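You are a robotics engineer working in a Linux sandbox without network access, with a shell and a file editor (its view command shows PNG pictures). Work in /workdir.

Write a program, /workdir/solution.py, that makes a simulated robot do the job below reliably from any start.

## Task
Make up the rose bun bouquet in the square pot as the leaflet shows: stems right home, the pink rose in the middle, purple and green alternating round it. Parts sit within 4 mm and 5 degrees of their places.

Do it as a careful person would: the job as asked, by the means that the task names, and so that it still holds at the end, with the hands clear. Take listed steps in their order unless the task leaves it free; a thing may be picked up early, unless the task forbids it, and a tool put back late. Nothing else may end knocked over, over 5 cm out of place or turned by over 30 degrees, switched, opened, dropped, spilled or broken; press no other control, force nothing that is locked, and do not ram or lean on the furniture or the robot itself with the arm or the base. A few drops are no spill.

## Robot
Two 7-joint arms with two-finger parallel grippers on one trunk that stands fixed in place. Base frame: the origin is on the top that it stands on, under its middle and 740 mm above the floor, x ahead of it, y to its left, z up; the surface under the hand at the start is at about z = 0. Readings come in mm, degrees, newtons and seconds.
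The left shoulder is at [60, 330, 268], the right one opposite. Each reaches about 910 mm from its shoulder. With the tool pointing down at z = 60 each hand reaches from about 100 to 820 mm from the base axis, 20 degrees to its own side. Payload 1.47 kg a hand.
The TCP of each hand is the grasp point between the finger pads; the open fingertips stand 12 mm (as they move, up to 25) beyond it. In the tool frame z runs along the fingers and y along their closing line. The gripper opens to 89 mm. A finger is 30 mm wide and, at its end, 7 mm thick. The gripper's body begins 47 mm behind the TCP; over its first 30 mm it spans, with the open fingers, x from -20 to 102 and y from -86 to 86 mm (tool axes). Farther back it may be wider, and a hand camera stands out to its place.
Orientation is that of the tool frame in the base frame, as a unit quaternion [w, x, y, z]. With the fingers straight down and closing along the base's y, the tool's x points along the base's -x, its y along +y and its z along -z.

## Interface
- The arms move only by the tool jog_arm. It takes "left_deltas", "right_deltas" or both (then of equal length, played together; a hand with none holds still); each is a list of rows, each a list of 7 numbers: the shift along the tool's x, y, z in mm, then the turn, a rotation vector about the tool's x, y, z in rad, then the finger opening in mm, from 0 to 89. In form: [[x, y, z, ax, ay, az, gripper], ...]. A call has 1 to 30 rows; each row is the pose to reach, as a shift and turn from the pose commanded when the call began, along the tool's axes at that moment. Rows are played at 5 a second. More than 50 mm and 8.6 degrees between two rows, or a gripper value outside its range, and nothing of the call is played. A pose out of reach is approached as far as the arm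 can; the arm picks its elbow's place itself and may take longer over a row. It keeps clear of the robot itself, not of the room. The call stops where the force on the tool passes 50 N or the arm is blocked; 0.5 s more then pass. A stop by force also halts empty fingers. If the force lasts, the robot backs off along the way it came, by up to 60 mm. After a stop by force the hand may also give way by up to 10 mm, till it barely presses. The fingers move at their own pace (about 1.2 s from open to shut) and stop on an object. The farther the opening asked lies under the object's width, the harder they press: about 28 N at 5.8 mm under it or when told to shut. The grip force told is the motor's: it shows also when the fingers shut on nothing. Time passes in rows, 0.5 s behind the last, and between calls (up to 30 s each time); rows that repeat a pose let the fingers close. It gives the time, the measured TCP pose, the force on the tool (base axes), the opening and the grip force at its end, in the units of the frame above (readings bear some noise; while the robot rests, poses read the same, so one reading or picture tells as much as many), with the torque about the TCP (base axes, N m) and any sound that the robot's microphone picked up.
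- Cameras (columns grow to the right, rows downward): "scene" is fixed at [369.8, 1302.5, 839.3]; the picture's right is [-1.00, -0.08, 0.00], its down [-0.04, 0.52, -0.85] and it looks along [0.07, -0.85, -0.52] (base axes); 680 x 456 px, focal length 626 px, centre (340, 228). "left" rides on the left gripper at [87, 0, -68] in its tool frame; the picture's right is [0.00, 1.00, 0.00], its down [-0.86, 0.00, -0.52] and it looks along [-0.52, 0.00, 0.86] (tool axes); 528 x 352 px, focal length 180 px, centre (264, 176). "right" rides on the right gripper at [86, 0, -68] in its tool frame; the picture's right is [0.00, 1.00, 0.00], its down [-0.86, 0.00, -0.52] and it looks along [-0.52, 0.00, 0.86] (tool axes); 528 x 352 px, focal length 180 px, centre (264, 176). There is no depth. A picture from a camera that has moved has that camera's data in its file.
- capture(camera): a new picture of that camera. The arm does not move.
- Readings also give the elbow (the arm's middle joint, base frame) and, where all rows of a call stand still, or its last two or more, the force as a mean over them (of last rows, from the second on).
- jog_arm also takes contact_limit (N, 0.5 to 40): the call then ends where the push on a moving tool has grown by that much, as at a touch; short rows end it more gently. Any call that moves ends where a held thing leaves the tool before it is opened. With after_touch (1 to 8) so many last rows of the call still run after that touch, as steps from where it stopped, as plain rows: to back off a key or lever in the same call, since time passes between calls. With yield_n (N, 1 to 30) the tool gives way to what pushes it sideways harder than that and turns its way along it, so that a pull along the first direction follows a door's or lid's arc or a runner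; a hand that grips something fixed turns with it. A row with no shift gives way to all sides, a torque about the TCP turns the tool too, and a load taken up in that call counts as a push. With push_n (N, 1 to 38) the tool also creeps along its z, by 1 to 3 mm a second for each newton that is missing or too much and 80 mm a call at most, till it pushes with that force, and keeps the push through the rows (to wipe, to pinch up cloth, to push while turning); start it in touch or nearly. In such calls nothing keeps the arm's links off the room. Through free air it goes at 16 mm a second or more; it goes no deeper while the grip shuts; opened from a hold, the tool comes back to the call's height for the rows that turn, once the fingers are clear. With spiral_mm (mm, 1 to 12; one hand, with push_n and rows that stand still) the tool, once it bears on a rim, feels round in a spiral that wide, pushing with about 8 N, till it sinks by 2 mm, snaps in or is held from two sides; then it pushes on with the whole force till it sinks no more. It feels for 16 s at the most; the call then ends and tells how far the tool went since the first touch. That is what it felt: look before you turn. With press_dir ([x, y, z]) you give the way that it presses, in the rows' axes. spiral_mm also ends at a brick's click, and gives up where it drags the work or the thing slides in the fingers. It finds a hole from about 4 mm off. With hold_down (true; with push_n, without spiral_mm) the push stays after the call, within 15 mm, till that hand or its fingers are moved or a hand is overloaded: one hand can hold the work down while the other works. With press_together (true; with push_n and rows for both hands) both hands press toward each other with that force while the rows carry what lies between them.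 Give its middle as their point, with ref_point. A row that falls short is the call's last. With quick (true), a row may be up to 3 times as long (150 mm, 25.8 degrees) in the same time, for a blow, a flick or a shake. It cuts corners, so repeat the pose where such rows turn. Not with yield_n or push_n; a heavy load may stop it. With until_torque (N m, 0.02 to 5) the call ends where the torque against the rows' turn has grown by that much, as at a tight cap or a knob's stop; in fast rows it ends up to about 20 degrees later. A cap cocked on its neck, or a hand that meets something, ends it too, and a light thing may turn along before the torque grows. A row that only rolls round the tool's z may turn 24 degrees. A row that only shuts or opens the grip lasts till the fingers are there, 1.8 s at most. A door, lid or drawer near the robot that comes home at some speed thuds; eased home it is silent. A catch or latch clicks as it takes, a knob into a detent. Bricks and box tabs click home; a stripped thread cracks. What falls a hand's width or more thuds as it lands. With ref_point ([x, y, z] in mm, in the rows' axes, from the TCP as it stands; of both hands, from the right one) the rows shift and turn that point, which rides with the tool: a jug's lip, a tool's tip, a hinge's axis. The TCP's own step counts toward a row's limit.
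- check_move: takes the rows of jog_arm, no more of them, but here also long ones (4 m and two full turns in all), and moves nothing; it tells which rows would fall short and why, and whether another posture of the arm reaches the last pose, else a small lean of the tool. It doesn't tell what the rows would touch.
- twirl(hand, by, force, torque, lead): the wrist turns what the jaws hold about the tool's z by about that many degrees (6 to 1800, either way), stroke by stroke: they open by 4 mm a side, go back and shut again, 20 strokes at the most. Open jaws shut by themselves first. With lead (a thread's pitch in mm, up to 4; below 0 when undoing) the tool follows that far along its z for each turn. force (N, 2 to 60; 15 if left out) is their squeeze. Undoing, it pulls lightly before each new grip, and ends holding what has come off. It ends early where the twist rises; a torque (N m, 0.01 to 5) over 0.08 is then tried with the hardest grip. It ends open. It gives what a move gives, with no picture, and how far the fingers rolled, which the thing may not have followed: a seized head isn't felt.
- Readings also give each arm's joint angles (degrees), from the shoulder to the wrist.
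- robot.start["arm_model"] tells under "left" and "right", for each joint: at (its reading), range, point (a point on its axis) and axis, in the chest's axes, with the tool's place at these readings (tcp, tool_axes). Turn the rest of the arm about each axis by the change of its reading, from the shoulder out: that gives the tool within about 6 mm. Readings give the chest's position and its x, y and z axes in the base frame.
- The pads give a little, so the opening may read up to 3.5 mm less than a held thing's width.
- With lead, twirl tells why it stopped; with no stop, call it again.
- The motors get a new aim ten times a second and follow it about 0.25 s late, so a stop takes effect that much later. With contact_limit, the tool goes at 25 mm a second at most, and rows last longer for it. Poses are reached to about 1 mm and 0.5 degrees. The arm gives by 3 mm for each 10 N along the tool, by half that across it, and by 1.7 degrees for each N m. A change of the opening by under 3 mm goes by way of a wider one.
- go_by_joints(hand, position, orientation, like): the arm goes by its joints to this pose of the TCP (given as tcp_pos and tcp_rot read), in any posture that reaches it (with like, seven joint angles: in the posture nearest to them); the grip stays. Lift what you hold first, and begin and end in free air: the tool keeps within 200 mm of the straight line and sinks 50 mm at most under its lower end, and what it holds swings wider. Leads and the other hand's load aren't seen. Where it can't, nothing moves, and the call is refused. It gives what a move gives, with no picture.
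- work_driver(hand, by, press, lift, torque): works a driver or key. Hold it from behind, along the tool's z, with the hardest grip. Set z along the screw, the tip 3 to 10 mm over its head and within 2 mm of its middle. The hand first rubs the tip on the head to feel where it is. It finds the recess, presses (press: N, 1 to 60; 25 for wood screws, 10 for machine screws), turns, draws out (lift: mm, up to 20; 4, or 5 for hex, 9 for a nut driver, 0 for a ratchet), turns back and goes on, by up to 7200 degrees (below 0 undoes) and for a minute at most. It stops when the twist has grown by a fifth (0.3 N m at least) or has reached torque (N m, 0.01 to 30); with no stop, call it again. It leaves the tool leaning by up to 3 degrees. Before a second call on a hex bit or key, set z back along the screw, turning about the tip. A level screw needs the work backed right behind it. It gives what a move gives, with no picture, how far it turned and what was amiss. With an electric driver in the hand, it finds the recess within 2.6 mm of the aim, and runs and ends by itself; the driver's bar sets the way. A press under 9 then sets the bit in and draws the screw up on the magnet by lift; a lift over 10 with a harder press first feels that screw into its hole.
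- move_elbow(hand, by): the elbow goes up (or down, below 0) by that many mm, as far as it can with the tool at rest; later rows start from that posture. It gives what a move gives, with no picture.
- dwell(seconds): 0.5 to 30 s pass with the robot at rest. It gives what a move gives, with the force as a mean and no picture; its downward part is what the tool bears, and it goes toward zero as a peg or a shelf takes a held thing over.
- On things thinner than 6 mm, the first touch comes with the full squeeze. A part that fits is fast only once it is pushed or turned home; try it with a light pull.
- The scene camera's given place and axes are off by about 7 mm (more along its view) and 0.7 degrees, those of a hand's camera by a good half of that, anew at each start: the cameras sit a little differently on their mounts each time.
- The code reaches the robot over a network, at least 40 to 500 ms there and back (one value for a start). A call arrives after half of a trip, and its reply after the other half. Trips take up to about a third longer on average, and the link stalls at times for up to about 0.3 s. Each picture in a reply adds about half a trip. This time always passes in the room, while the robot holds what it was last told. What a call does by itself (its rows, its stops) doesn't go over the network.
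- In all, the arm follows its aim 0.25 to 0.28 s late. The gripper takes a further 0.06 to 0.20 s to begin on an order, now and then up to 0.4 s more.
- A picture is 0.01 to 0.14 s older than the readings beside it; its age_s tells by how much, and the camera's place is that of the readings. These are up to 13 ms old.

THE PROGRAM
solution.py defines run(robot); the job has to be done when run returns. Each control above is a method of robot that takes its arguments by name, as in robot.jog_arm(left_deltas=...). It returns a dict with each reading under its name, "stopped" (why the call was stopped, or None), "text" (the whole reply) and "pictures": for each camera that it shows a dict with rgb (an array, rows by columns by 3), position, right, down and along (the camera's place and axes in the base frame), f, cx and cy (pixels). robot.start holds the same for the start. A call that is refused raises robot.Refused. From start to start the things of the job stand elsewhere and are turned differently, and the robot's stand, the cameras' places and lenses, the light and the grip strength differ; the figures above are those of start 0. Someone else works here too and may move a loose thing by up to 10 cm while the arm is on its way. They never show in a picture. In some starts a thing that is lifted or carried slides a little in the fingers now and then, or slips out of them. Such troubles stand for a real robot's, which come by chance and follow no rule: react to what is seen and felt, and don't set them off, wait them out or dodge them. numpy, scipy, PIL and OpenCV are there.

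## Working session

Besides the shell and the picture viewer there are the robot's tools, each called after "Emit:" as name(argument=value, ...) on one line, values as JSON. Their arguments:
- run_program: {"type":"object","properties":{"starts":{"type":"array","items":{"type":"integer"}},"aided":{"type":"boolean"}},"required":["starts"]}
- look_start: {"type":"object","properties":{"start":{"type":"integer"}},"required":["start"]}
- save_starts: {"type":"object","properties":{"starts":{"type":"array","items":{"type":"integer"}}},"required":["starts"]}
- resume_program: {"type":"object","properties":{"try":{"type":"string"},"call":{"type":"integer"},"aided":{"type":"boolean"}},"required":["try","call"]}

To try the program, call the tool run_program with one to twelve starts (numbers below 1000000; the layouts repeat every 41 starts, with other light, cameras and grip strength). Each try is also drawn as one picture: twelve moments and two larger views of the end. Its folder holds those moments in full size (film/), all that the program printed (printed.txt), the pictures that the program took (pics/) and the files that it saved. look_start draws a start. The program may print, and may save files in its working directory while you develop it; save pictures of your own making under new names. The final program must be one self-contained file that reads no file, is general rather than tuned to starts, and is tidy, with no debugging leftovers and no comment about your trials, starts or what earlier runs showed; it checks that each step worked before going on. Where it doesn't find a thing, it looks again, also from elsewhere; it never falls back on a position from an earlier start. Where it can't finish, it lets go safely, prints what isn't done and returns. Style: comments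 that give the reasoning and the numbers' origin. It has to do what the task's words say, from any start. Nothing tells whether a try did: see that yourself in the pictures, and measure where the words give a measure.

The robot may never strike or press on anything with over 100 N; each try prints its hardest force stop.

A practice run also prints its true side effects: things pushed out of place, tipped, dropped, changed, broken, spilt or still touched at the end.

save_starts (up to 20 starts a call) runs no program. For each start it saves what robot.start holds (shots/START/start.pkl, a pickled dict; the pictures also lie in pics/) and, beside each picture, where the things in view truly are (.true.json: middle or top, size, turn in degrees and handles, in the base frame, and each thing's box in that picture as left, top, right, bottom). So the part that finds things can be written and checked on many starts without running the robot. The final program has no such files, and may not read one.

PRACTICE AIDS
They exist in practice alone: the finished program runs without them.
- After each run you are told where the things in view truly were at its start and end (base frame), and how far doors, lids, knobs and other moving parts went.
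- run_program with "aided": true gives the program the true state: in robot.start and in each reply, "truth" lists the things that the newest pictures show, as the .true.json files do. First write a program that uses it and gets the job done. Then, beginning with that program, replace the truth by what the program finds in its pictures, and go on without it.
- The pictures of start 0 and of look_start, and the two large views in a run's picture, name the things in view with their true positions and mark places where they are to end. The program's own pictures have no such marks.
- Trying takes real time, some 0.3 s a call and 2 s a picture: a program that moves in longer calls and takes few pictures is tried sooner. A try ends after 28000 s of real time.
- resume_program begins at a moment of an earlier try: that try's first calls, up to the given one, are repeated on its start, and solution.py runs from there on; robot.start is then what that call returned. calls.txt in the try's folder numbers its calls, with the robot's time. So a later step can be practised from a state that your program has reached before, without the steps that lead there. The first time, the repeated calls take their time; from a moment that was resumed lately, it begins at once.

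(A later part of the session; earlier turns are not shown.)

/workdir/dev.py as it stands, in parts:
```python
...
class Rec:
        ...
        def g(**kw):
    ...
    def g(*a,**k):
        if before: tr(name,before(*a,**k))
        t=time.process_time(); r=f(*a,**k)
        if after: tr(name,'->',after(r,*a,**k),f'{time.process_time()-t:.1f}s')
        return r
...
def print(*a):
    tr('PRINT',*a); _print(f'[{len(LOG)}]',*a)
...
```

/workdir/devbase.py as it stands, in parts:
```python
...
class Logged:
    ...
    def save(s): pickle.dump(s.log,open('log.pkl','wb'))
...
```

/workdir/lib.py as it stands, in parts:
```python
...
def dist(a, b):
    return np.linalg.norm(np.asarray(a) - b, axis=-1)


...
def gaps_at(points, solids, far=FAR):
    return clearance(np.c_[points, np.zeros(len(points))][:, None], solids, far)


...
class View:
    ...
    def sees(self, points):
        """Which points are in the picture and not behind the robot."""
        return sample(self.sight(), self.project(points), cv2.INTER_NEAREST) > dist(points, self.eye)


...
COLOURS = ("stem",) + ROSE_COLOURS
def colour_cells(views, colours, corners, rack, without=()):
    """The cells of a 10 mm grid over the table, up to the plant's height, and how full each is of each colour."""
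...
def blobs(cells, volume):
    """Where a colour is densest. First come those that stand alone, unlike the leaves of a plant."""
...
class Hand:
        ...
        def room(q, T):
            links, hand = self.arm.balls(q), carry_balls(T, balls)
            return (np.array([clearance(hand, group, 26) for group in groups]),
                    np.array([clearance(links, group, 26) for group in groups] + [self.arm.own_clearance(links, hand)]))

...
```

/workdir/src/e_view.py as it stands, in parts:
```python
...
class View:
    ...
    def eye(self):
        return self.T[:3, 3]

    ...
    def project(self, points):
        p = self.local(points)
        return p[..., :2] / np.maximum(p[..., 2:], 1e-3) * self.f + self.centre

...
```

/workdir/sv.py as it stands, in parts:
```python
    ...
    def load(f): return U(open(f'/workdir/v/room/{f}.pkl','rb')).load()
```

```bash
cd /workdir && cat src/m_job.py
```

```text
# ------------------------------------------------------------------ the job

# The task allows 4 mm; the pictures measure to about 1 mm.
TOLERANCE = 3.0
MOST_SETBACKS, MOST_IN_A_ROW, MOST_TRANSFERS = 30, 12, 70


class Job:
    def __init__(self, robot):
        self.room = Room(robot)
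        self.pot_homes = []

    @property
    def stock(self):
        return self.room.stock

    def next_step(self):
        """The leaflet's first step that is not done: the name of the part wanted, and its places."""
        stock = self.stock
        if not stock.begun:
            return "holder", [Place(pot, IN_POT) for pot in stock.named("pot")]
        stems = [stock.taken(seat) for seat in STEM_SEATS]
        if not all(stems):
            return "stem", [Place(stock.holder, seat) for seat, stem in zip(STEM_SEATS, stems) if not stem]
        roses = [stock.taken(seat @ IN_CUP) for seat in STEM_SEATS]
        for colour in ("green", "purple"):
            # Colours alternate: the next cup must not have this one, nor the opposite cup the other.
            places = [Place(stems[k], IN_CUP) for k in range(4) if not roses[k] and all(
                (rose.colour == colour) == ((k - i) % 2 == 0) for i, rose in enumerate(roses) if rose)]
            if places:
                return colour + " rose", places
        return None if stock.taken(ON_TOP) else ("pink rose", [Place(stock.holder, ON_TOP)])

    def transfer(self, name, places):
        """Fit one such part, or lay one out so that it can be fitted next."""
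        room = self.room
        parts = [part for part in self.stock.named(name) if part.seat is None]
        if not parts or not places:
            raise Trouble(f"the {name if places else 'pot'} is not to be found")
        if isinstance(places[0].base, Pot):
            self.slide_pot(places[0].base)
        # One that sits badly in its place is put right before anything else.
        for part, place in product(parts, places):
            if dist(part.centre, carry(place.base.T @ place.offset, part.middle * UP)) < 35:
                parts, places = [part], [place]
                break
        # For the first choice the other arm counts as out of the way, but for its shoulder.
        plan = plan_transfer(room, parts, places, room.hands,
                             lambda hand, *but: room.solids(*but) + hand.other.shoulder())
        if not plan.part:
            # From afar, a part may seem more hemmed in than it is.
            for part in parts:
                room.study(room.free_hand(part), part)
            raise Hitch(f"there is no way to get a {name} into its place")
        hand, part, base = plan.pick.hand, plan.part, plan.place.base
        room.make_way(hand.other, [part.centre, base.centre] + ([] if plan.rest is None else [plan.rest[:3, 3]]))
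        hand.mishaps.append(part.centre)  # till it has the part
        room.set_fingers(hand, OPEN)
        if isinstance(base, Pot):
            room.study(hand, base)
        room.study(hand, part)
        plan = plan_transfer(room, [part], [plan.place], [hand], lambda h, *but: (
            h.obstacles(*but) if h is hand else room.solids(*but) + hand.shoulder()))
        if not plan.part:
            raise Hitch(f"seen from close by, the {hand.name} hand cannot take the {name}")
        self.pick(part, plan.pick)
        hand.mishaps.pop()
        if plan.rest is None:
            self.fit(hand, plan.place)
        else:
            self.lay_down(hand, plan.rest)

    def slide_pot(self, pot):
        """Get the empty pot clear of the arms' columns, where there is need and room for that."""
        room, homes = self.room, self.pot_homes
        # Further from its homes than the robot ever slides it, it has been put there by someone.
        if all(dist(home, pot.centre) > 48 for home in homes):
            homes.append(pot.centre)
        hand = min(room.hands, key=lambda hand: dist(hand.arm.foot, pot.centre))
        if not plan_slide(hand, pot, homes, room.solids(pot) + hand.other.shoulder()).hand:
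            return
        room.make_way(hand.other, [pot.centre])
        room.study(hand, pot)
        stroke = plan_slide(hand, pot, homes, hand.obstacles(pot))
        if stroke.hand:
            self.take_hold(pot, stroke)
            try:
                # It drags with about 8 N.
                hand.line(shifted(hand.T, stroke.way_out), 4, contact_limit=18)
            finally:
                self.let_go(hand)

    def take_hold(self, part, stroke):
        hand, grasp = stroke.hand, stroke.grasp
        self.room.set_fingers(hand, stroke.opening)
        hand.go(stroke.q)
        entry = hand.T
        try:
            # Someone may move it up to the last moment, so it is looked at before and after the way in.
            if self.room.has_moved(part, hand.look()):
                raise Hitch(f"the {part.name} has shifted")
            hand.reach(stroke.T, 5, contact_limit=8)
            # From right beside it, the pot shows little but a wall that reflects the wood.
            if not isinstance(part, Pot) and self.room.has_moved(part, hand.look()):
                raise Hitch(f"the {part.name} has shifted")
            hand.grip(grasp.width - part.squeeze)
            if part.roughness:
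                # How wide it is depends on how its petals lie.
                if hand.squeeze < 9:
                    hand.grip(hand.opening - 3.5)
                grasp = grasp._replace(width=np.clip(hand.width, grasp.width - 4, grasp.width + 2))
            if not hand.grips(grasp):
                raise Trouble(f"the fingers shut to {hand.width:.0f} mm, which is not the {part.name}")
        except Trouble:
            hand.shunned.append(stroke.q)
            hand.grip(stroke.opening)
            hand.line(entry)
            raise
        # The fingers have centred it between them.
        off = carry(inverse(hand.T), stroke.T[:3, 3])[1]
        hand.part, hand.grasp = part, grasp._replace(T=inverse(part.T) @ hand.T @ pose([0, off, 0]))
        hand.bias = np.eye(4)

    def pick(self, part, stroke):
        hand = stroke.hand
        self.take_hold(part, stroke)
        if part.roughness:
            # The turn of its petals makes it seem up to 5 mm off; that is noted before it can slide.
            view = hand.look()
            hand.bias = hand.grasp.T @ inverse(view.tool) @ self.fit_load(hand, view)[1].T
        hand.reach(shifted(hand.T, stroke.way_out), 12)
        self.watch_load(hand)

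    def fit_load(self, hand, view):
        """The pose in which the held part should appear in the hand's own picture, and the fit to that picture."""
        T = view.tool @ inverse(hand.grasp.T) @ hand.bias
        # Held for fitting, the part lies between the camera and the fingers; held otherwise, partly behind them.
        bare = View(view.picture, view.camera, () if hand.grasp.exact else hand_outline(hand.width))
        slack = BY_ITS_CUP if isinstance(hand.part, Stem) and hand.grasp.exact else IN_FINGERS
        axes = frame(hand.part.moved_to(T).centre - view.eye, view.tool[:3, 2])
        # A long part may have swung round the line between the fingertips.
        tips, fits = view.tool @ pose((finger_tip(hand.width) - 8) * UP), []
        for swing in [0] if hand.part.roughness else sorted(range(-60, 61, 10), key=abs):
            start = tips @ pose(R=turn([0, swing * DEG, 0])) @ inverse(tips) @ T
            fits.append(self.stock.fit(hand.part, [bare], slack, axes, T=start, held=True))
            if fits[-1].share > 0.7:
                break
        # Seen end on, a cup fits many poses; the further one is turned, the better it has to fit.
        return T, max(fits, key=lambda result: result.seen * result.share ** 2
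                      / (1 + angle_between(result.T[:3, 2], T[:3, 2])))

    def watch_load(self, hand, least=0.0):
        """Take a picture, and see in it how the part lies in the fingers now. Returns the view.

        A shift or a turn that moves it by less than least (mm) is put down to the picture.
        """
        part, view = hand.part, hand.look()
        expected, result = self.fit_load(hand, view)
        if not hand.grips(hand.grasp) or (result.share < GOOD_SHARE and hand.grasp.exact):
            raise Trouble(f"the {part.name} has slipped")
        shift = dist(carry(result.T, part.marks), carry(expected, part.marks)).max()
        if shift > max(least, 1.6 * part.roughness) and result.share >= GOOD_SHARE:
            part.T = result.T @ inverse(hand.bias)
            hand.grasp = hand.grasp._replace(T=inverse(part.T) @ view.tool)
        return view

    def stroke_to(self, hand, place):
        stroke = plan_fit(hand, hand.part, hand.grasp, place, hand.obstacles())
        if not stroke.hand:
            raise Hitch(f"as it is held, the {hand.part.name} cannot be fitted")
        return stroke

    def fit(self, hand, place):
        """Put the held part into its place, right home."""
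        room, stock, part = self.room, self.stock, hand.part
        root = stock.holder if stock.begun else place.base
        # Stop high over the place first, to see that the pot still stands there.
        q = self.stroke_to(hand, place).q
        heights = np.array([120, 80, 40])
        q, reached = hand.arm.track(shifted(hand.arm.forward(q), np.outer(heights, UP)), np.tile(q, (3, 1)))
        hand.go_to_best(q[reached], -heights[reached])
        in_doubt = room.has_moved(root, self.watch_load(hand)) is not False
        for go in range(3):
            was = root.centre
            if in_doubt:
                room.study(hand, root)
            # One picture may raise a false alarm; it is not heeded again once two have shown that nothing moved.
            if self.insert(hand, place, root if go == 0 or dist(was, root.centre) > TOLERANCE else None):
                break
            in_doubt = True
        else:
            raise Trouble(f"the {part.name} does not go into its place")
        self.let_go(hand)
        part.checked = False
        if isinstance(part, Holder):
            part.T = root.T @ place.offset
            stock.seat(part, np.eye(4))
            stock.seat(root, inverse(IN_POT))
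        else:
            stock.seat(part, place.base.seat @ place.offset)

    def insert(self, hand, place, watched):
        """One go at the place, given up if the watched part is seen to have moved.

        Tells whether the held part is home; if not, it has been drawn back.
        """
        part, stroke = hand.part, self.stroke_to(hand, place)
        hand.go(stroke.q)
        entry = hand.T
        # The part's turn about its own axis stays as planned while the rest is corrected.
        seat = stroke.T @ inverse(stroke.grasp.T) @ pose(-part.spare * UP)
        # How far the part is from the camera is known least well, so a miss is most likely this way.
        across = unit(np.cross(stroke.T[:3, 1], seat[:3, 2]))

        def over(height, aside=0.0):
            return shifted(seat @ pose(height * UP) @ hand.grasp.T, aside * across)

        def short():
            if not hand.grips(hand.grasp):
                raise Trouble(f"the {part.name} has slipped")
            return carry(inverse(seat), part.T[:3, 3])[2]

        home = False
        try:
            if hand.line(over(part.depth + HOVER), 5, contact_limit=6):
                return False
            view = self.watch_load(hand, 2.5)
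            if watched and self.room.has_moved(watched, view):
                return False
            for aside in (0, 3, -3):
                hand.reach(over(part.depth + 6, aside))
                if not hand.line(over(-8, aside), 3, contact_limit=4):
                    return False
                if short() < max(part.depth - 8, part.spare + 1):
                    break
                hand.reach(over(part.depth + 6, aside))
            else:
                return False
            if isinstance(part, Stem) or short() > part.spare + 2:
                hand.press(-seat[:3, 2], part.push)
            home = -6 < short() < part.spare + 5
            return home
        finally:
            if not home:
                if carry(inverse(seat), part.T[:3, 3])[2] < part.depth + HOVER:
                    hand.line(over(part.depth + HOVER), 12)
                hand.line(entry, 12)

    def let_go(self, hand):
        opening, hand.part = hand.width + 9, None
        hand.grip(opening)
        hand.line(hand.T @ pose(-RETREAT * UP), 12)

    def lay_down(self, hand, rest=None):
        """Lay the held part down in that pose, or else wherever there is room."""
        part = hand.part

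        def strokes(rests, short):
            found = (plan_lay(hand, part, hand.grasp, rest, hand.obstacles(), short) for rest in rests)
            return (stroke for stroke in found if stroke.hand)

        # If the fingers reach lower than the part, they touch down first and it drops the last bit.
        # The last resort is to set it down as it hangs from fingers that point straight down.
        hanging = pose(R=np.diag([1.0, -1, -1]) @ hand.grasp.T[:3, :3].T)
        hanging = shifted(hanging, -carry(hanging, np.vstack(part.shape))[:, 2].min() * UP)
        for short, rests in ((5, part.rests), (15, part.rests), (30, part.rests), (30, [hanging])):
            stroke = cheapest(strokes([] if rest is None else [rest], short))
            if not stroke.hand:
                self.room.make_way(hand.other, [part.centre])
                stroke = cheapest(islice(strokes(resting_poses(self.room, part, rests), short), 6))
            if stroke.hand:
                break
        else:
            raise Hitch(f"there is no room to lay the {part.name} down")
        hand.go(stroke.q)
        with suppress(Trouble):
            self.watch_load(hand)
        rest = shifted(stroke.T @ inverse(stroke.grasp.T), -short * UP)
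        hand.line(shifted(rest @ hand.grasp.T, -6 * UP), 4, contact_limit=4)
        if not hand.grips(hand.grasp):
            raise Trouble(f"the {part.name} has slipped")
        self.let_go(hand)
        self.stock.put_at(part, rest)

    def inspect(self):
        """See from close by that each fitted part sits in its place; one that does not counts as loose."""
        room, stock = self.room, self.stock
        # A stem that bears a rose is judged by the rose, and the pot by the holder.
        fitted = [part for part in stock.parts if part.seat is not None and not isinstance(part, Pot)
                  and not (isinstance(part, Stem) and stock.taken(part.seat @ IN_CUP))]

        def misplaced(part, result):
            # A rose that is down in its cup is held to its place by the wall, with 2.5 mm of play,
            # and its petals make it seem up to 2.5 mm further off.
            off = carry(inverse(part.T), part.moved_to(result.T).centre) - part.middle * UP
            return (result.share < GOOD_SHARE or abs(off[2]) > TOLERANCE + part.roughness
                    or np.hypot(*off[:2]) > TOLERANCE + 2 * part.roughness or result.T[:3, 2] @ part.T[:3, 2] < 0.99)

        for _ in range(len(fitted)):
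            part = next((part for part in fitted if not part.checked), None)
            if not part:
                return
            hand = room.free_hand(part)
            # What looks amiss from two sides is looked at from two more before it is believed.
            views = []
            for _ in range(2):
                views = room.two_views(hand, part, views)
                room.measure(stock.holder, views)
                result = stock.fit(part, views, ANY_WAY)
                if not misplaced(part, result):
                    break
            else:
                result = room.seek(part, views)
                if result.share < GOOD_SHARE:
                    raise Trouble(f"the {part.name} is not in its place")
                stock.unseat(part, result.T)
                raise Hitch(f"the {part.name} does not sit right")
            part.checked = True
            # Whatever else looks disturbed in these pictures gets a look of its own.
            for other in fitted:
                if other is not part:
                    result = stock.fit(other, views, ANY_WAY)
                    if result.seen > 100:
                        other.checked = not misplaced(other, result)

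    def free_hands(self):
        """Lay down what is still held; what has slipped out has to be found again."""
        for hand in self.room.hands:
            if hand.part:
                hand.grip(hand.opening)
                if hand.grips(hand.grasp):
                    self.lay_down(hand)
                else:
                    self.stock.parts.remove(hand.part)
                    hand.part = None
                    raise Trouble(f"the {hand.name} hand has lost its load")

    def work(self):
        """Do the leaflet's steps till all are done, or the setbacks are too many."""
        stale, setbacks, in_a_row = True, 0, 0
        for _ in range(MOST_TRANSFERS):
            try:
                self.free_hands()
                if stale:
                    self.room.survey()
                    stale = False
                self.inspect()
                step = self.next_step()
                if not step:
                    return True
                self.transfer(*step)
                in_a_row = 0
            except (Trouble, ValueError, IndexError) as trouble:
                # The last two come from pictures that show nothing to compute with.
                print(f"Setback: {trouble}.")
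                setbacks, in_a_row = setbacks + 1, in_a_row + 1
                stale |= not isinstance(trouble, Hitch) or in_a_row % 3 == 0
                if setbacks == MOST_SETBACKS or in_a_row == MOST_IN_A_ROW:
                    break
        return False

    def leave(self):
        """Let go of everything and take the hands up."""
        for hand in self.room.hands:
            with suppress(Trouble):
                if hand.part and hand.grips(hand.grasp):
                    with suppress(Trouble):
                        self.lay_down(hand)
                if hand.part:
                    # There is no better place than right under the hand.
                    hand.line(shifted(hand.T, -hand.T[2, 3] * UP), contact_limit=4)
                    self.let_go(hand)
                self.room.rise(hand)

    def open_points(self):
        """The parts that have not been seen to sit in their places."""
        parts = self.stock.parts if self.stock else []
        left = {name: count - sum(part.name == name and part.seat is not None for part in parts)
                for name, count in KIT.items() if name != "pot"}
        return [f"{count} x {name}" for name, count in left.items() if count] or ["the last inspection"]


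def run(robot):
    job = Job(robot)
    done = job.work()
    job.leave()
    print("The bouquet is made up." if done else "Not done: " + ", ".join(job.open_points()) + ".")
```

```bash
cd /workdir && cat t38.py sv.py ed.py build.sh && cat dev.py && cat src/f_find.py
```

```text
# how high and how far loads are carried
import pickle,glob,sys,numpy as np
out=[]
for pat in sys.argv[1:]:
  for d in sorted(glob.glob(f'runs/{pat}*')):
    try: _,LOG=pickle.load(open(d+'/log.pkl','rb'))
    except Exception: continue
    LOG=[l for l in LOG if not isinstance(l[1],str)]
    cur=None
    for i,(k,r) in enumerate(LOG):
        if k=='capture': continue
        h=next((h for h in ('left','right') if r[h+'_finger_force']>5),None)
        if h:
            cur=cur or [d[5:],i,[]]; cur[2].append(r[h+'_tcp_pos'])
        elif cur:
            P=np.array(cur[2]); out.append((cur[0],cur[1],P[:,2].max(),np.linalg.norm(np.diff(P[:,:2],axis=0),axis=1).sum(),np.linalg.norm(P[0,:2]-P[-1,:2]),P[-1,2],len(P))); cur=None
A=np.array([o[2:] for o in out]); np.set_printoptions(suppress=True,precision=0)
for n,m in (('fit',A[:,3]>140),('lay',A[:,3]<=140)):
    print(n,m.sum(),'top',np.percentile(A[m,0],[10,50,75,90,97,100]),'way',np.percentile(A[m,1],[10,50,75,90,97,100]),'direct',np.percentile(A[m,2],[10,50,90]))
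# sv.py run call : replay and pickle the room (for offline planning) as v/room/<run>_<call>.pkl ; load(f)
import sys,pickle,importlib.util,os,io
if __name__=='__main__':
    from replay import replayer
    run,until=sys.argv[1],int(sys.argv[2])
    sp=importlib.util.spec_from_file_location('sol',f'runs/{run}/solution.py'); m=importlib.util.module_from_spec(sp); sys.modules['sol']=m; sp.loader.exec_module(m)
    R=replayer(run); R.until=until; job=m.Job(R)
    try: job.work()
    except R.Stop: pass
    except Exception as e: print('EXC',repr(e))
    for h in job.room.hands: h.robot=None
    for v in job.room.views: v.maps={}; v.drawn_for=None; v.far=None
    os.makedirs('v/room',exist_ok=True); pickle.dump(job,open(f'v/room/{run}_{until}.pkl','wb'))
else:
    exec(open('/workdir/lib.py').read()); np.set_printoptions(suppress=True,precision=1,linewidth=220); G=globals()
    class OldGrasp(Grasp):
        def __new__(c,*a): return Grasp(*(a if len(a)==5 else a[:2]+(11,)+a[2:]))
    class U(pickle.Unpickler):
        def find_class(s,mod,n): return OldGrasp if n=='Grasp' else G[n] if mod=='sol' else super().find_class(mod,n)
    def load(f): return U(open(f'/workdir/v/room/{f}.pkl','rb')).load()
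def sub(f,a,b):
    f='/workdir/'+(f if '.' in f else __import__('glob').glob(f'/workdir/src/{f}_*.py')[0][9:])
    s=open(f).read(); assert a in s,(f,a); open(f,'w').write(s.replace(a,b,1))
def between(f,a,b,new):
    f=__import__('glob').glob(f'/workdir/src/{f}_*.py')[0]
    s=open(f).read(); i=s.index(a); j=s.index(b,i) if b else len(s); open(f,'w').write(s[:i]+new+s[j:])
#!/bin/bash
# build.sh [experiment file]
cd /workdir; cat src/[a-z]_*.py > lib.py
if [ -n "$1" ]; then cat lib.py "$@" > solution.py; else cp lib.py solution.py; fi

import pickle,time,traceback
np.set_printoptions(suppress=True,precision=1,linewidth=200)
TR=[]; LOG=[]; TRUTH=[[]]
def tr(*a): TR.append(f'[{len([1 for k,r in LOG if not isinstance(r,str)])}] '+' '.join(map(str,a)))
class Rec:
    def __init__(s,r): s.r=r; s.start=r.start; s.Refused=r.Refused; s.n=0
    def __getattr__(s,k):
        f=getattr(s.r,k)
        def g(**kw):
            try: r=f(**kw)
            except s.Refused as e:
                LOG.append((k,str(e))); tr('REFUSED',k,e,{a:np.round(b,1).tolist() if a!='hand' else b for a,b in kw.items() if 'delt' not in a}); raise
            q=dict(r)
            if r.get('pictures'): q['pictures']={c:{a:b for a,b in p.items() if a!='rgb'} for c,p in r['pictures'].items()}
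            LOG.append((k,q))
            if r.get('truth'): TRUTH[0]=r['truth']
            if k=='capture': tr('  pic',s.n,kw['camera']); s.n+=1
            else:
                h=kw.get('hand') or ('left' if 'left_deltas' in kw else 'right')
                extra=[l[:230].replace('the force on the tool changed by as much as was asked; the commanded pose now lies on the row\'s line, as far along as the tool got','touch') for l in r['text'].split('\n') if l and not l.startswith(('time','left_','right_','chest','left joints','right joints'))]
                if extra or 'contact_limit' in kw or 'push_n' in kw: tr('  ',k,h,r[h+'_tcp_pos'],'F',r[h+'_ft_force'],'w',r[h+'_width'],r[h+'_finger_force'],extra or '')
            return r
        return g
def truth_err(name,T,part):
    best=''
    ts=[t for t in TRUTH[0] if {'pot':'gift','holder':'holder','stem':'cupped'}.get(name,name.split()[0]+' steamed') in t['name']]
    if ts:
        c=carry(T,UP*{'pot':43.5,'holder':81.7,'stem':57.5}.get(name,20.8)); t=min(ts,key=lambda t:dist(t['centre'],c))
        best=f"err {c-t['centre']} tilt {np.degrees(angle_between(T[:3,2],UP)):.1f}/{t['tilt']}"
    return best
_fit=Stock.fit
def fit_(self,part,views,slack,*a,**k):
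    r=_fit(self,part,views,slack,*a,**k)
    if len(views)<5:
        d=inverse(k.get('T',part.T))@r.T
        tr('    fit',part.name,len(views),'H' if slack in (IN_FINGERS,BY_ITS_CUP) else 'S' if slack is SLIDING else 'A',f'{r.share:.2f}/{r.seen}','moved',part.moved_to(r.T).centre-part.moved_to(k.get('T',part.T)).centre,f'{np.degrees(np.linalg.norm(turn_of(d[:3,:3]))):.1f}',truth_err(part.name,r.T,part))
    return r
Stock.fit=fit_
def wrap(cls,name,before=None,after=None):
    f=getattr(cls,name) if isinstance(cls,type) else cls[name]
    def g(*a,**k):
        if before: tr(name,before(*a,**k))
        t=time.process_time(); r=f(*a,**k)
        if after: tr(name,'->',after(r,*a,**k),f'{time.process_time()-t:.1f}s')
        return r
    setattr(cls,name,g) if isinstance(cls,type) else cls.__setitem__(name,g)
def lean(g): return f'{np.degrees(np.arctan2(-g.T[2,0],-g.T[2,2])):.0f}/{g.width:.0f}'
wrap(globals(),'plan_transfer',after=lambda p,*a:f"{p.part.name} {p.part.centre} cost {p.cost:.1f} {p.pick.hand.name} {lean(p.pick.grasp)} open {p.pick.opening} "+('direct' if p.rest is None else f'relay {p.rest[:3,3]}') if p.part else 'NONE')
wrap(Room,'survey',after=lambda r,s:f"{len(s.views)} views, walls {len(s.walls)}, missing {s.stock.missing()} "+' '.join(f"{p.name[:3]}{'*' if p.seat is not None else ''}{p.centre.round()}" for p in s.stock.parts))
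for n in ('slide_pot','pick','fit','lay_down','insert','inspect','leave'): wrap(Job,n,before=lambda *a:'')
_print=print
def print(*a):
    tr('PRINT',*a); _print(f'[{len(LOG)}]',*a)
_run=run
def run(robot):
    t=time.process_time()
    try: _run(Rec(robot))
    except BaseException:
        tr(traceback.format_exc()); _print(traceback.format_exc()[-600:])
    open('trace.txt','w').write('\n'.join(TR)); pickle.dump((robot.start,LOG),open('log.pkl','wb'))
    _print('cpu',round(time.process_time()-t))
# ------------------------------------------------------------------ finding the table

FLOOR_DEPTH = 740.0


def batches(count, size):
    """Slices that keep the arrays of a large computation small."""
    return [slice(start, start + size) for start in range(0, count, size)]


def plan_grid(low, high, cell, z=0.0):
    """Points of a level grid, rows along y and columns along x."""
    return np.dstack(np.meshgrid(np.arange(low[0], high[0], cell), np.arange(low[1], high[1], cell), z))


def votes(views, colours, points, blur=0.0, without=(), screen=None):
    """For each point, its mean likeness to the colours in the views that see it.

    Near views count more. Also tells how many views see each point.
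    without: convex pieces whose colour is left out; screen: a box that may be in the way.
    """
    flat = points.reshape(-1, 3)
    total = np.zeros((len(flat), len(colours)), np.float32)
    weights, seen = np.zeros((2, len(flat)), np.float32)
    for view in views:
        like = np.dstack([view.like(colour) for colour in colours])
        for piece in without:
            if view.local(piece)[:, 2].min() > 15:
                fill(like, view.project(piece), 0)
        like = cv2.GaussianBlur(like, (0, 0), blur).reshape(like.shape) if blur else like
        for batch in batches(len(flat), 30000):
            uv, far = view.project(flat[batch]), dist(flat[batch], view.eye)
            sees = sample(view.sight(), uv, cv2.INTER_NEAREST) > far
            if screen:
                sees &= ~screen.hides(flat[batch], view.eye)
            weight = sees * np.minimum(1, (550 / far) ** 2)
            total[batch] += weight[:, None] * sample(like, uv)
            weights[batch] += weight
            seen[batch] += sees
    return [values.reshape(points.shape[:-1]) for values in (*total.T / np.maximum(weights, 1e-6), seen)]


def find_table(views, feet):
    """The table's corners, and a wall along each edge where something plain is seen instead of the floor."""
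    grid = plan_grid((-900, -1400), (1600, 1400), 8)
    wood, seen = votes(views, ["wood"], grid)
    labels, _ = ndimage.label(ndimage.binary_opening((wood > 0.5) & (seen >= 2), iterations=2))
    sizes = np.bincount(labels.ravel())
    # Things on the table may cut its picture in pieces; each large piece belongs to it.
    top = (labels > 0) & (sizes[labels] > 0.1 * sizes[1:].max(initial=0))
    if top.sum() < 2000:
        raise Trouble("the table is not to be seen")
    corners = np.c_[cv2.boxPoints(cv2.minAreaRect(grid[top][:, :2].astype(np.float32))), np.zeros(4)]
    walls = []
    for a, b in zip(corners, np.roll(corners, -1, 0)):
        out = unit((a + b) / 2 - corners.mean(0))
        beyond = np.linspace(a, b, 60)[3:-3, None] + np.arange(40, 300, 20)[:, None] * out
        plain, beside = [], []
        for view in views:
            seen = beyond[view.sees(beyond)]
            plain += list(sample(view.like("plain"), view.project(seen)))
            # The rays that tell most are those that would reach the floor close beside this edge.
            floor = seen + (seen - view.eye) * FLOOR_DEPTH / view.eye[2] - (a + b) / 2
            beside += list((np.abs(floor @ unit(b - a)) < dist(a, b) / 2 + 200) & (floor @ out < 1300))
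        plain = np.compress(beside, plain) if sum(beside) >= 50 else plain
        if len(plain) < 50 or np.mean(plain) > 0.06:
            # A wall cannot stand within the 155 mm that a shoulder sweeps.
            walls.append(Convex([-out], [-max(out @ a - 10, (feet @ out).max() + 155)]))
    return corners, walls


def on_table(corners, points, margin):
    sides = unit(corners[[1, 3]] - corners[0])
    half = dist(corners[[1, 3]], corners[0]) / 2
    return (np.abs((points - corners.mean(0)) @ sides.T) < half - margin).all(-1)


# ------------------------------------------------------------------ finding things on it

def oblong(half_x, half_y, x0=0.0, y0=0.0):
    return lambda x, y: (np.abs(x - x0) < half_x) & (np.abs(y - y0) < half_y)


def border(half_x, half_y, width):
    return lambda x, y: oblong(half_x + width, half_y + width)(x, y) & ~oblong(half_x, half_y)(x, y)


def filled(colour, z, half_x, half_y, weight, width=16):
    return [(colour, z, oblong(half_x, half_y), weight), (colour, z, border(half_x, half_y, width), -weight)]


# How the rectangular things look from above: (colour, height, area, weight of its mean likeness).
POT_LOOK = filled("wood", 80, 50, 50, -1) + [("white", 80, oblong(50, 50), 0.5)]
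BOARD_LOOK = filled("wood", 8, *BOARD_HALF[:2], -1) + [("white", 8, oblong(*BOARD_HALF[:2]), 0.5)]


def leaflet_edges(z):
    """At this height, the wood is seen past the card's sides, but not through it."""
    y = z * np.tan(LEAFLET_LEAN) - LEAFLET_HALF[1]
    return [("wood", z, oblong(9, 4, side * (LEAFLET_HALF[0] + out), y), weight)
            for side in (-1, 1) for out, weight in ((9, 0.3), (-9, -0.6))]


LEAFLET_LOOK = ([("wood", 0, oblong(*LEAFLET_HALF[:2]), -2), ("wood", 0, oblong(210, 10, 0, -106), 1)]
                + [area for z in (20, 70, 120, 170) for area in leaflet_edges(z)])


def locate(views, look, low, high, cell, angles, corners):
    """Where, between low and high, a thing with that look fits: poses 80 mm apart or more, the best first."""
    maps = {}
    for colour, z, _, _ in look:
        if (colour, z) not in maps:
            grid = plan_grid(low - 240, high + 240, cell, z)
            like, seen = votes(views, [colour], grid)
            # What is unseen or off the table speaks neither for a thing nor against it.
            known = (seen > 1) & on_table(corners, grid, 0)
            maps[colour, z] = np.where(known, like, 0.5 * (colour == "wood")).astype(np.float32)
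    half = cell * (235 // cell)
    offsets = plan_grid((-half, -half), (half + 1, half + 1), cell)
    inside = ((grid >= low) & (grid <= high))[..., :2].all(2)
    scores = []
    for angle in angles:
        x, y, _ = np.moveaxis(offsets @ turn(angle * UP), 2, 0)
        kernels = dict.fromkeys(maps, 0)
        for colour, z, area, weight in look:
            kernels[colour, z] += weight * area(x, y) / max(area(x, y).sum(), 1)
        scores.append(sum(cv2.filter2D(maps[key], -1, kernels[key]) for key in maps)[inside])
    places, angle, score = grid[inside] * [1, 1, 0], angles[np.argmax(scores, 0)], np.max(scores, 0)
    while score.max() > -np.inf:
        k = score.argmax()
        yield pose(places[k], turn(angle[k] * UP))
        score[dist(places, places[k]) < 80] = -np.inf


def rectangles(views, look, symmetry, corners):
    """Poses for a thing with that look, the likeliest first: the table is searched coarsely, each find finely."""
    for T in locate(views, look, corners.min(0), corners.max(0), 6, np.radians(range(0, symmetry, 4)), corners):
        angles = np.arctan2(T[1, 0], T[0, 0]) + np.radians(np.arange(-15, 16))
        yield next(locate(views, look, T[:3, 3] - 60, T[:3, 3] + 60, 2, angles, corners))


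def find_rack(views, corners):
    """It is of the table's wood; what gives it away is the row of four dark holes in its top."""
    cell = 2
    grid = plan_grid(corners.min(0), corners.max(0), cell, 2 * RACK_HALF[2])
    dark, green, seen = votes(views, ["dot", "stem"], grid)
    dark *= (seen > 1) & on_table(corners, grid, 0)
    # Unlike a dark line, a hole (8 mm wide) is darker than all that lies 10 mm from it.
    circle = np.abs(np.hypot(*np.mgrid[-5:6, -5:6]) - 5) < 0.6
    spot = dark - ndimage.maximum_filter(dark, footprint=circle)
    peaks = spot == ndimage.maximum_filter(spot, 7)
    holes = grid[peaks][np.argsort(-spot[peaks])[:100]] * [1, 1, 0]
    # Each of the darkest spots is tried as an inner hole, with the row running any way.
    T = (pose(holes)[:, None] @ spins(0.5) @ pose([RACK_PITCH / 2, 0, 0])).reshape(-1, 4, 4)
    row = carry(T, np.outer(np.arange(-1.5, 2) * RACK_PITCH, [1, 0, 0]))
    widened = ndimage.uniform_filter(ndimage.maximum_filter(spot, 3), 3).clip(0)
    # A stem may cover a hole; three holes alone would leave open at which end the fourth is.
    evidence = np.maximum(np.sqrt(widened), 0.3 * green).astype(np.float32)
    return T[sample(evidence, (row - grid[0, 0])[..., :2] / cell).sum(1).argmax()]


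ROSE_COLOURS = ("green", "purple", "pink")
COLOURS = ("stem",) + ROSE_COLOURS


def colour_cells(views, colours, corners, rack, without=()):
    """The cells of a 10 mm grid over the table, up to the plant's height, and how full each is of each colour."""
    grid = plan_grid(corners.min(0), corners.max(0), 10)
    cells = np.float32(grid + np.arange(10, 270, 10)[:, None, None, None] * UP)
    inside = np.broadcast_to(on_table(corners, grid, 0), cells.shape[:3])
    volumes = np.zeros((len(colours) + 1,) + inside.shape, np.float32)
    volumes[:, inside] = votes(views, colours, cells[inside], without=without)
    # The rack is low, but hides what lies close behind it.
    beside = inside & (rack.distance(cells.reshape(-1, 3)).reshape(inside.shape) < 70) & (cells[..., 2] < 45)
    volumes[:, beside] = votes(views, colours, cells[beside], without=without, screen=rack)
    return cells, ndimage.uniform_filter(volumes[:-1] * (volumes[-1] >= 3), (1, 2, 3, 3))


def blobs(cells, volume):
    """Where a colour is densest. First come those that stand alone, unlike the leaves of a plant."""
    peaks = (volume == ndimage.maximum_filter(volume, 5)) & (volume > 0.55)
    alone = volume - ndimage.uniform_filter(volume, 11, mode="nearest")
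    places = cells[peaks][np.argsort(-alone[peaks])]
    # A flat peak counts once.
    return places[~np.tril(dist(places[:, None], places) < 25, -1).any(1)]


def directions(n):
    """n directions spread evenly over the sphere."""
    z = np.linspace(1, -1, n)
    return heading(np.arange(n) * np.pi * (3 - 5 ** 0.5)) * np.sqrt(1 - z ** 2)[:, None] + np.outer(z, UP)


def densest(views, colour, near):
    """The middle of the blob of that colour near a point."""
    steps = np.arange(-28, 29, 4.0)
    cube = near + np.stack(np.meshgrid(steps, steps, steps), -1)
    weight = votes(views, [colour], cube)[0] ** 4 * (dist(cube, near) < 29) * (cube[..., 2] > 0) + 1e-9
    return (cube * weight[..., None]).sum((0, 1, 2)) / weight.sum()


def stalk_guesses(views, blob, rim, known, rack):
    """Likely poses of a stem or holder that has its cup near the blob.

    Its cup and rod must lie on green other than that of the known pieces, and the air round the rod must not.
    """
    low = np.r_[blob[:2] - rim - 20, 0]
    cells = np.moveaxis(np.mgrid[:rim / 2 + 10, :rim / 2 + 10, :(blob[2] + rim) / 4 + 5], 0, -1) * 4 + low
    volume = votes(views, ["stem"], cells, 0.7, known, rack)[0]
    cup = np.vstack([ring(22, 4, 10), ring(16, -5, 5)])
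    stalk = np.outer(np.linspace(-28, 22 - rim, 10), UP)
    points = np.vstack([cup, stalk, ring(16, -45, 6), ring(16, -75, 6)])
    weights = np.repeat([1.5 / len(cup), 1 / len(stalk), -0.05], [len(cup), len(stalk), 12])
    shifts = np.mgrid[-4:5, -4:5, -4:5].reshape(3, -1).T * 5.0
    at = blob + shifts[np.linalg.norm(shifts, axis=1) < 21]
    # The ways to rest: the axis, and between which heights the lower end then is. It stands (on the
    # table or in the rack), stands on its cup, lies, or leans on something.
    ways = [(UP[None], -5, 50), (-UP[None], rim - 5, rim + 13), (spins(3)[:, :3, :3] @ Stem.rests[0][:3, 2], -1, 7),
            (directions(1000), -4, 10), (directions(600), 10, 50)]
    guesses = []
    for axes, lowest, highest in ways:
        end = at[:, None, 2] - (rim - 9) * axes[:, 2]
        k, n = np.nonzero((end > lowest) & (end < highest))
        turned, score = points @ frame(axes).swapaxes(1, 2), np.zeros(len(k))
        for batch in batches(len(k), 3000):
            index = np.rint((at[k[batch], None] + turned[n[batch]] - low) / 4).astype(int)
            score[batch] = volume[tuple(index.clip(0, np.subtract(volume.shape, 1)).T)].T @ weights
        if score.max(initial=0) > 1:
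            guesses.append(pose(at[k[score.argmax()]], frame(axes[n[score.argmax()]])) @ pose((9 - rim) * UP))
    return guesses


def turned_by_leaves(views, T):
    """The holder's pose, turned about its axis so that its leaves lie on green."""
    turned = T @ spins(3)[:30]
    return turned[votes(views, ["stem"], carry(turned, Holder.leaf_points))[0].mean(1).argmax()]


def clutter(cells):
    """Obstacles from heaps of green cells (the plant, the ball of twine), each down to the table."""
    columns, column = np.unique(cells[:, :2], axis=0, return_inverse=True)
    tree = cKDTree(columns)
    count, heap = connected_components(tree.sparse_distance_matrix(tree, 25))
    heap = heap[column.ravel()]
    solids = []
    for points in (cells[heap == k] for k in range(count) if (heap == k).sum() >= 10):
        points = np.unique(np.vstack([points * (1, 1, share) for share in np.linspace(0, 1, 9)]) // 20, axis=0)
        # Thin outer leaves do not fill a cell, so the balls are made larger than the cells.
        solids.append(Balls(np.c_[20 * points + 10, np.full(len(points), 26)]))
    return solids
```

```bash
cd /workdir && grep -v '  pic' runs/027_start47/trace.txt | grep -E 'survey|PRINT|plan_transfer' | cut -c1-330; ls v/room | head -40; ls runs/027_start47
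```

```text
[40] survey -> 18 views, walls 2, missing [] hol[547. 443.  95.] pot[419. 254.  50.] ste[584. 141.  25.] ste[706.  92.  24.] ste[899. 245.  25.] ste[808. 290.  25.] gre[274. -61.  26.] gre[250.  28.  26.] pur[370. 111.  25.] pur[420. -19.  27.] pin[334.   3.  26.] 27.1s
[40] plan_transfer -> holder [547.3 443.   94.9] cost 4.6 left -0/53 open 71 direct 1.2s
[50] plan_transfer -> holder [547.1 443.1  95. ] cost 6.6 left -0/53 open 71 direct 1.2s
[76] plan_transfer -> stem [705.7  91.9  24.5] cost 5.1 left 35/53 open 71 direct 2.7s
[82] PRINT Setback: the stem is not where it was.
[160] survey -> 30 views, walls 2, missing ['stem'] hol*[419. 254. 141.] pot*[419. 254.  50.] ste[584. 141.  24.] ste[808. 290.  25.] ste[899. 245.  24.] gre[275. -61.  26.] gre[251.  28.  27.] pur[371. 112.  25.] pur[420. -19.  27.] pin[335.   3.  26.] 59.9s
[170] plan_transfer -> stem [583.7 141.1  24. ] cost 6.1 left 58/53 open 71 direct 2.0s
[177] plan_transfer -> stem [583.4 140.3  24.7] cost 8.0 left 58/53 open 71 direct 0.6s
[209] plan_transfer -> stem [898.8 245.4  24.2] cost 16.3 left 0/16 open 33.5 relay [ 156.6 -193.     2.8] 3.4s
[215] plan_transfer -> stem [898.1 245.3  24.4] cost 14.4 left 0/16 open 33.5 relay [ 77.4 158.3   2.8] 2.6s
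[230] plan_transfer -> stem [169.3 125.2  24.1] cost 5.7 left 58/53 open 71 direct 1.4s
[236] plan_transfer -> stem [173.1 134.5  24.3] cost 7.5 left 58/53 open 71 direct 0.5s
[269] plan_transfer -> stem [807.5 290.   24.5] cost 16.2 left 0/16 open 33.5 relay [371.  594.    2.8] 4.8s
[274] plan_transfer -> stem [807.9 289.7  25.2] cost 15.8 left 0/16 open 33.5 relay [205.4 246.    2.8] 2.9s
[288] plan_transfer -> stem [206.4 148.3  24.1] cost 5.7 left 58/53 open 71 direct 1.8s
[293] plan_transfer -> stem [200.8 146.6  24.1] cost 7.5 left 58/53 open 71 direct 1.0s
[322] PRINT Setback: the stem is not to be found.
[399] survey -> 30 views, walls 2, missing ['stem'] hol*[419. 252. 141.] pot*[419. 252.  50.] ste*[415. 310. 154.] ste*[362. 248. 154.] ste*[476. 256. 154.] gre[275. -61.  25.] gre[250.  28.  26.] pur[420. -19.  26.] pur[370. 111.  25.] pin[334.   2.  25.] 60.0s
[404] PRINT Setback: the stem is not to be found.
[437] survey -> 14 views, walls 2, missing [] hol*[419. 252. 141.] pot*[419. 252.  50.] ste*[415. 310. 154.] ste*[362. 248. 154.] ste*[477. 256. 154.] ste[725. -30.  25.] gre[274. -61.  26.] gre[250.  28.  26.] pur[420. -19.  26.] pur[370. 112.  25.] pin[334.   3.  25.] 14.1s
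[442] plan_transfer -> stem [724.9 -29.7  24.6] cost 14.2 left 78/7 open 16 relay [452.1 505.5   2.8] 1.7s
[450] plan_transfer -> stem [725.  -30.   24.5] cost 16.2 left 78/7 open 16 relay [577.8 656.4   2.8] 2.1s
[464] plan_transfer -> stem [497.6 712.3  24.1] cost 4.9 left 35/53 open 71 direct 0.9s
[470] plan_transfer -> stem [497.1 709.3  24.4] cost 6.8 left 35/53 open 71 direct 0.9s
[496] plan_transfer -> green rose [250.5  28.2  26.1] cost 4.9 right -0/47 open 64.8 direct 3.7s
[505] plan_transfer -> green rose [249.6  28.1  27. ] cost 6.9 right -0/47 open 64.8 direct 1.0s
[528] plan_transfer -> green rose [274.4 -61.1  25.5] cost 4.7 left -0/47 open 64.8 direct 1.0s
[535] plan_transfer -> green rose [274.5 -61.1  27. ] cost 6.6 left -0/47 open 64.8 direct 0.9s
[557] plan_transfer -> purple rose [420.1 -19.5  26.4] cost 4.7 left -0/47 open 64.8 direct 1.4s
[566] plan_transfer -> purple rose [419.8 -19.9  27. ] cost 6.7 left -0/47 open 64.8 direct 0.7s
[588] plan_transfer -> purple rose [370.4 111.6  24.8] cost 9.3 left -0/47 open 64.8 relay [406.  39.   8.] 2.9s
[601] plan_transfer -> purple rose [369.7 112.1  25.1] cost 12.0 left -0/47 open 64.8 relay [406.  39.   8.] 2.5s
[616] plan_transfer -> purple rose [406.  39.  27.] cost 4.6 left -0/47 open 64.8 direct 1.3s
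[622] plan_transfer -> purple rose [407.   39.8  27. ] cost 6.6 left -0/47 open 64.8 direct 1.0s
[645] plan_transfer -> pink rose [333.5   2.9  27. ] cost 4.6 left -0/47 open 64.8 direct 1.1s
[652] plan_transfer -> pink rose [334.2   2.6  27. ] cost 6.7 left -0/47 open 64.8 direct 0.9s
[677] PRINT The bouquet is made up.
022_start27_463.pkl
023_start46_88.pkl
024_start59_203.pkl
026_start44_66.pkl
026_start85_60.pkl
026_start99_227.pkl
027_start126_176.pkl
027_start43_203.pkl
027_start46_266.pkl
calls.txt
film
film.png
log.pkl
pics
printed.txt
solution.py
trace.txt
```

```bash
cd /workdir && time python sv.py 027_start47 161 && cat > t39.py <<'E'
from sv import *
job=load('027_start47_161'); room=job.room; st=room.stock; views=room.views
print(len(views))
p=np.array([725,-30,25.])
print('leaflet gap',gaps_at(p[None],st.fixtures[:1]), 'rack',gaps_at(p[None],[st.rack],400))
cells,(g,*r)=colour_cells(views,COLOURS,room.corners,st.rack)
B=blobs(cells,g); print(len(B)); 
for i,b in enumerate(B[:40]): print(i,b,round(float(dist(b,p))),gaps_at(b[None],st.fixtures[:1])[0].round())
m=dist(cells,p)<30; print('max',g[m].max(),cells[m][g[m].argmax()])
print([int(v.sees(p[None])[0]) for v in views]); print(np.array([dist(v.eye,p) for v in views]).round())
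E
python t39.py
```

```text
[0] Setback: the stem is not where it was.
30
leaflet gap [28.1] rack [211.8]
14
0 [586. 134.  30.] 215 40.0
1 [806. 294.  40.] 334 40.0
2 [1076.  434.  170.] 600 40.0
3 [906. 254.  30.] 337 40.0
4 [1106.  384.  140.] 574 40.0
5 [1106.  444.  150.] 621 40.0
6 [416. 244. 210.] 453 40.0
7 [1116.  404.  110.] 590 40.0
8 [ 276. -436.   50.] 606 40.0
9 [446. 294. 130.] 440 40.0
10 [1196.  444.  130.] 676 40.0
11 [456. 224. 140.] 387 40.0
12 [386. 214. 140.] 433 40.0
13 [386. 284. 140.] 476 40.0
max 0.29690087 [716. -36.  10.]
[1, 1, 1, 1, 0, 1, 0, 1, 0, 0, 0, 0, 1, 0, 1, 1, 1, 1, 0, 1, 0, 1, 0, 0, 0, 0, 0, 0, 0, 0]
[546. 578. 780. 802. 501. 741. 515. 463. 615. 549. 887. 643. 795. 595. 467. 614. 518. 530. 698. 598. 434. 485. 637. 696. 863. 497. 564. 470. 527. 510.]
real	1m28.117s
user	1m48.204s
sys	0m2.791s
```

```bash
cd /workdir && cat >> t39.py <<'E'
import PIL.Image as I
tiles=[]
for v in views:
    if v.sees(p[None])[0]:
        uv=v.project(p[None])[0]; im=v.picture['rgb']; x,y=int(uv[0]),int(uv[1])
        big=cv2.copyMakeBorder(im,60,60,60,60,0)[y:y+120,x:x+120]
        t=cv2.resize(big,None,fx=2.5,fy=2.5,interpolation=cv2.INTER_CUBIC); cv2.circle(t,(150,150),3,(255,0,0),1)
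        cv2.putText(t,str(v.eye.round()),(2,12),0,0.4,(255,0,0)); tiles.append(t)
while len(tiles)%5: tiles.append(0*tiles[0])
I.fromarray(np.vstack([np.hstack(tiles[i:i+5]) for i in range(0,len(tiles),5)])).save('v/a.png')
E
python t39.py >/dev/null; sed -n 1,175p src/e_view.py
```

```text
# ------------------------------------------------------------------ pictures

def ramp(x, zero, one):
    return np.clip((x - zero) / (one - zero), 0, 1)


# Colours are told by a = ln(red / green) and b = ln(blue / green), which shading leaves alone.
# With the wood balanced to WOOD, white lies at (0.04, -0.11), the stems' green at (-0.57, -0.62),
# the green roses at (-0.15, -1.5), pink at (0.56, 0.02) and purple at (0.32, 0.42).
WOOD = np.array([0.27, -0.50])
LIKENESS = {
    "wood": lambda a, b, g: ramp(a - b, 0.38, 0.52) * ramp(a, 0.04, 0.12) * ramp(b, -0.14, -0.24)
    * ramp(g, 25, 40),
    "stem": lambda a, b, g: np.maximum(ramp(a, -0.05, -0.25) * ramp(b - 1.1 * a, -0.85, -0.55), thin_green(a, b, g)),
    "green": lambda a, b, g: ramp(b - 1.1 * a, -0.55, -0.9) * ramp(a, 0.12, 0.0),
    "pink": lambda a, b, g: ramp(a, 0.25, 0.42) * ramp(b, -0.3, -0.15) * ramp(a - b, 0.15, 0.32),
    "purple": lambda a, b, g: ramp(b, 0.05, 0.22) * ramp(a - b, 0.32, 0.15) * ramp(a, 0.03, 0.13),
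    # Near the wood, purple turns reddish. This wider class finds its edges, but would not tell it from pink.
    "purplish": lambda a, b, g: ramp(b, -0.08, 0.1) * ramp(a - b, 0.55, 0.35) * ramp(a, 0.03, 0.13),
    # In the shade, white takes on some of the wood's colour.
    "white": lambda a, b, g: ramp(a - b, 0.7, 0.35) * ramp(a, -0.2, -0.08) * ramp(g, 15, 30),
    # A wall's fine detail stays under 0.006 of its brightness; the patterned floor has over 0.018.
    "plain": lambda a, b, g: ramp(roughness(g), 0.014, 0.008),
    "dot": lambda a, b, g: ramp(g / around(g), 0.9, 0.6)}


def around(image):
    """The median of the 9 x 9 pixels round each pixel, for values from 1 to 255."""
    return cv2.medianBlur(image.clip(1, 255).astype(np.uint8), 9)


def thin_green(a, b, g):
    """From afar a rod blurs into the wood. It is still greener than what lies round it, and no lighter."""
    greener = around(100 * a + 100) / np.float32(100) - 1 - a
    return (ramp(greener, 0.08, 0.25) * ramp(g / around(g), 1.1, 0.95) * ramp(a, 0.3, 0.15)
            * ramp(b, -0.25, -0.35) * ramp(b - 1.1 * a, -1.1, -0.85))


class Camera:
    """What is learnt about one camera: its colour cast and how it really sits on its mount."""

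    def __init__(self, picture, tcp=None):
        a, b, g = chroma(picture["rgb"], (0, 0))
        wood = (a - b > 0.45) & (a > 0.05) & (g > 40) & (g < 200)
        self.cast = np.median([a[wood], b[wood]], axis=1) - WOOD if wood.sum() > 2000 else (0, 0)
        self.mount = np.eye(4)
        # A hand camera's told place is off by a steady few mm against the reading of the TCP.
        self.offset = np.zeros(3)
        if tcp is not None:
            self.offset = tcp - View(picture, self).tool[:3, 3]


def chroma(rgb, cast):
    r, g, b = cv2.split(cv2.GaussianBlur(rgb.astype(np.float32), (0, 0), 0.6) + 4)
    return np.log(r / g) - float(cast[0]), np.log(b / g) - float(cast[1]), g


def roughness(g):
    detail = np.abs(np.log(g / cv2.GaussianBlur(g, (0, 0), 2.5)))
    return cv2.medianBlur(np.minimum(1000 * detail, 255).astype(np.uint8), 21) / np.float32(1000)


def sample(image, uv, how=cv2.INTER_LINEAR):
    """The image's values at pixel places uv (..., 2); zero outside it."""
    flat = np.clip(uv.reshape(-1, 2), -1e4, 1e4)
    rows = np.zeros((len(flat) // 256 + 1, 256, 2), np.float32)
    rows.reshape(-1, 2)[:len(flat)] = flat
    values = cv2.remap(image, rows, None, how)
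    return values.reshape((-1,) + image.shape[2:])[:len(flat)].reshape(uv.shape[:-1] + image.shape[2:])


def hand_outline(width):
    """Convex pieces of the gripper that its own camera sees, in the tool frame."""
    def block(x, y, z):
        return np.array(np.meshgrid(x, y, z)).reshape(3, -1).T

    tip, inner = finger_tip(width), width / 2
    side = [block((-16, 16), (inner, inner + 7), (tip - 42, tip)),
            block((-10, 10), (inner, inner + 14), (tip - 42, tip - 11)),
            np.vstack([block((-16, 16), (inner + 2, inner + 19), (tip - 38,)),
                       block((-16, 16), (0.6 * inner - 8, inner + 55), (-55,))])]
    return side + [p * [1, -1, 1] for p in side] + [block((-24, 36), (-55, 55), (-75, -46))]


class View:
    """One picture with its camera.

    gripper: convex pieces of the hand that carries the camera, and of its load, in the tool frame.
    body: balls of the rest of the robot that may be in the way.
    """

    def __init__(self, picture, camera, gripper=(), body=()):
        axes = np.column_stack([picture["right"], picture["down"], picture["along"]])
        self.told = pose(picture["position"] + camera.offset, Rotation.from_matrix(axes).as_matrix())
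        self.tool = self.told @ inverse(CAMERA)
        self.picture, self.rgb = picture, picture["rgb"]
        self.camera, self.gripper, self.body = camera, gripper, body
        # Pixel centres lie on whole numbers, half a pixel off the given centre's count.
        self.f, self.centre = picture["f"], np.array([picture["cx"], picture["cy"]]) - 0.5
        self.maps, self.drawn_for = {}, None

    @property
    def T(self):
        return self.told @ self.camera.mount

    @property
    def eye(self):
        return self.T[:3, 3]

    def local(self, points):
        T = self.T
        return (points - T[:3, 3]) @ T[:3, :3]

    def project(self, points):
        p = self.local(points)
        return p[..., :2] / np.maximum(p[..., 2:], 1e-3) * self.f + self.centre

    def on_level(self, uv, z=0.0):
        """Where the rays through the pixels uv meet the level plane at height z."""
        T = self.T
        rays = np.c_[(uv - self.centre) / self.f, np.ones(len(uv))] @ T[:3, :3].T
        return T[:3, 3] + rays * (z - T[2, 3]) / np.minimum(rays[:, 2:], -1e-3)

    def like(self, colour):
        """0 to 1 for each pixel: how much it looks like that colour."""
        if colour not in self.maps:
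            self.maps[colour] = np.uint8(255 * LIKENESS[colour](*chroma(self.rgb, self.camera.cast)))
        return self.maps[colour] / np.float32(255)

    def sight(self):
        """For each pixel, how far one sees before the robot is in the way; 0 on the own gripper."""
        if self.drawn_for is not self.camera.mount:
            far = np.full(self.rgb.shape[:2], 5000, np.float32)
            for ball in sorted(self.body, key=lambda ball: -dist(ball[:3], self.eye)):
                rim = carry(pose(ball[:3], frame(ball[:3] - self.eye)), ring(1.05 * ball[3], 0, 12))
                if self.local(rim)[:, 2].max() > 20:
                    fill(far, self.project(rim), dist(ball[:3], self.eye))
            for piece in self.gripper:
                fill(far, self.project(carry(self.tool, piece)), 0)
            self.far = cv2.erode(far, np.ones((5, 5), np.uint8), borderValue=0)
            self.drawn_for = self.camera.mount
        return self.far

    def sees(self, points):
        """Which points are in the picture and not behind the robot."""
        return sample(self.sight(), self.project(points), cv2.INTER_NEAREST) > dist(points, self.eye)


def fill(image, uv, value):
    hull = cv2.convexHull(np.clip(uv * 8, -2e5, 2e5).astype(np.int32))
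    cv2.fillConvexPoly(image, hull, value, shift=3)


def table_matches(views, cell=1.5):
    """Pixel pairs (view, uv, view, uv) that show the same spot of the table's grain.

    The pictures are laid flat on the table first, so that their patches look alike.
    """
    eyes = np.array([v.eye for v in views])
    low = eyes[:, :2].min(0) - 400
    size = tuple(((eyes[:, :2].max(0) + 400 - low) / cell).astype(int).tolist())

    def on_top(uv):
        return np.c_[low + cell * uv, np.zeros(len(uv))]

    flat = []
    for v in views:
        foot, radius = (v.eye[:2] - low) / cell, 1.37 * v.eye[2] / cell  # out to 54 degrees from the plumb line
        spots = foot + ring(50, 0, 4)[:, :2] + 100 * v.T[:2, 2]
        warp = cv2.getPerspectiveTransform(np.float32(v.project(on_top(spots))), np.float32(spots))
        grey = cv2.warpPerspective(np.log(v.rgb[..., 1] + np.float32(8)), warp, size, flags=cv2.INTER_CUBIC)
        grain = cv2.GaussianBlur(grey, (0, 0), 1) - cv2.GaussianBlur(grey, (0, 0), 5)
        wood = np.uint8((v.like("wood") > 0.3) & (v.sight() > 4000))
        wood = cv2.warpPerspective(wood, warp, size, flags=cv2.INTER_NEAREST)
        wood &= cv2.circle(0 * wood, foot.astype(int).tolist(), int(radius), 1, -1)
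```

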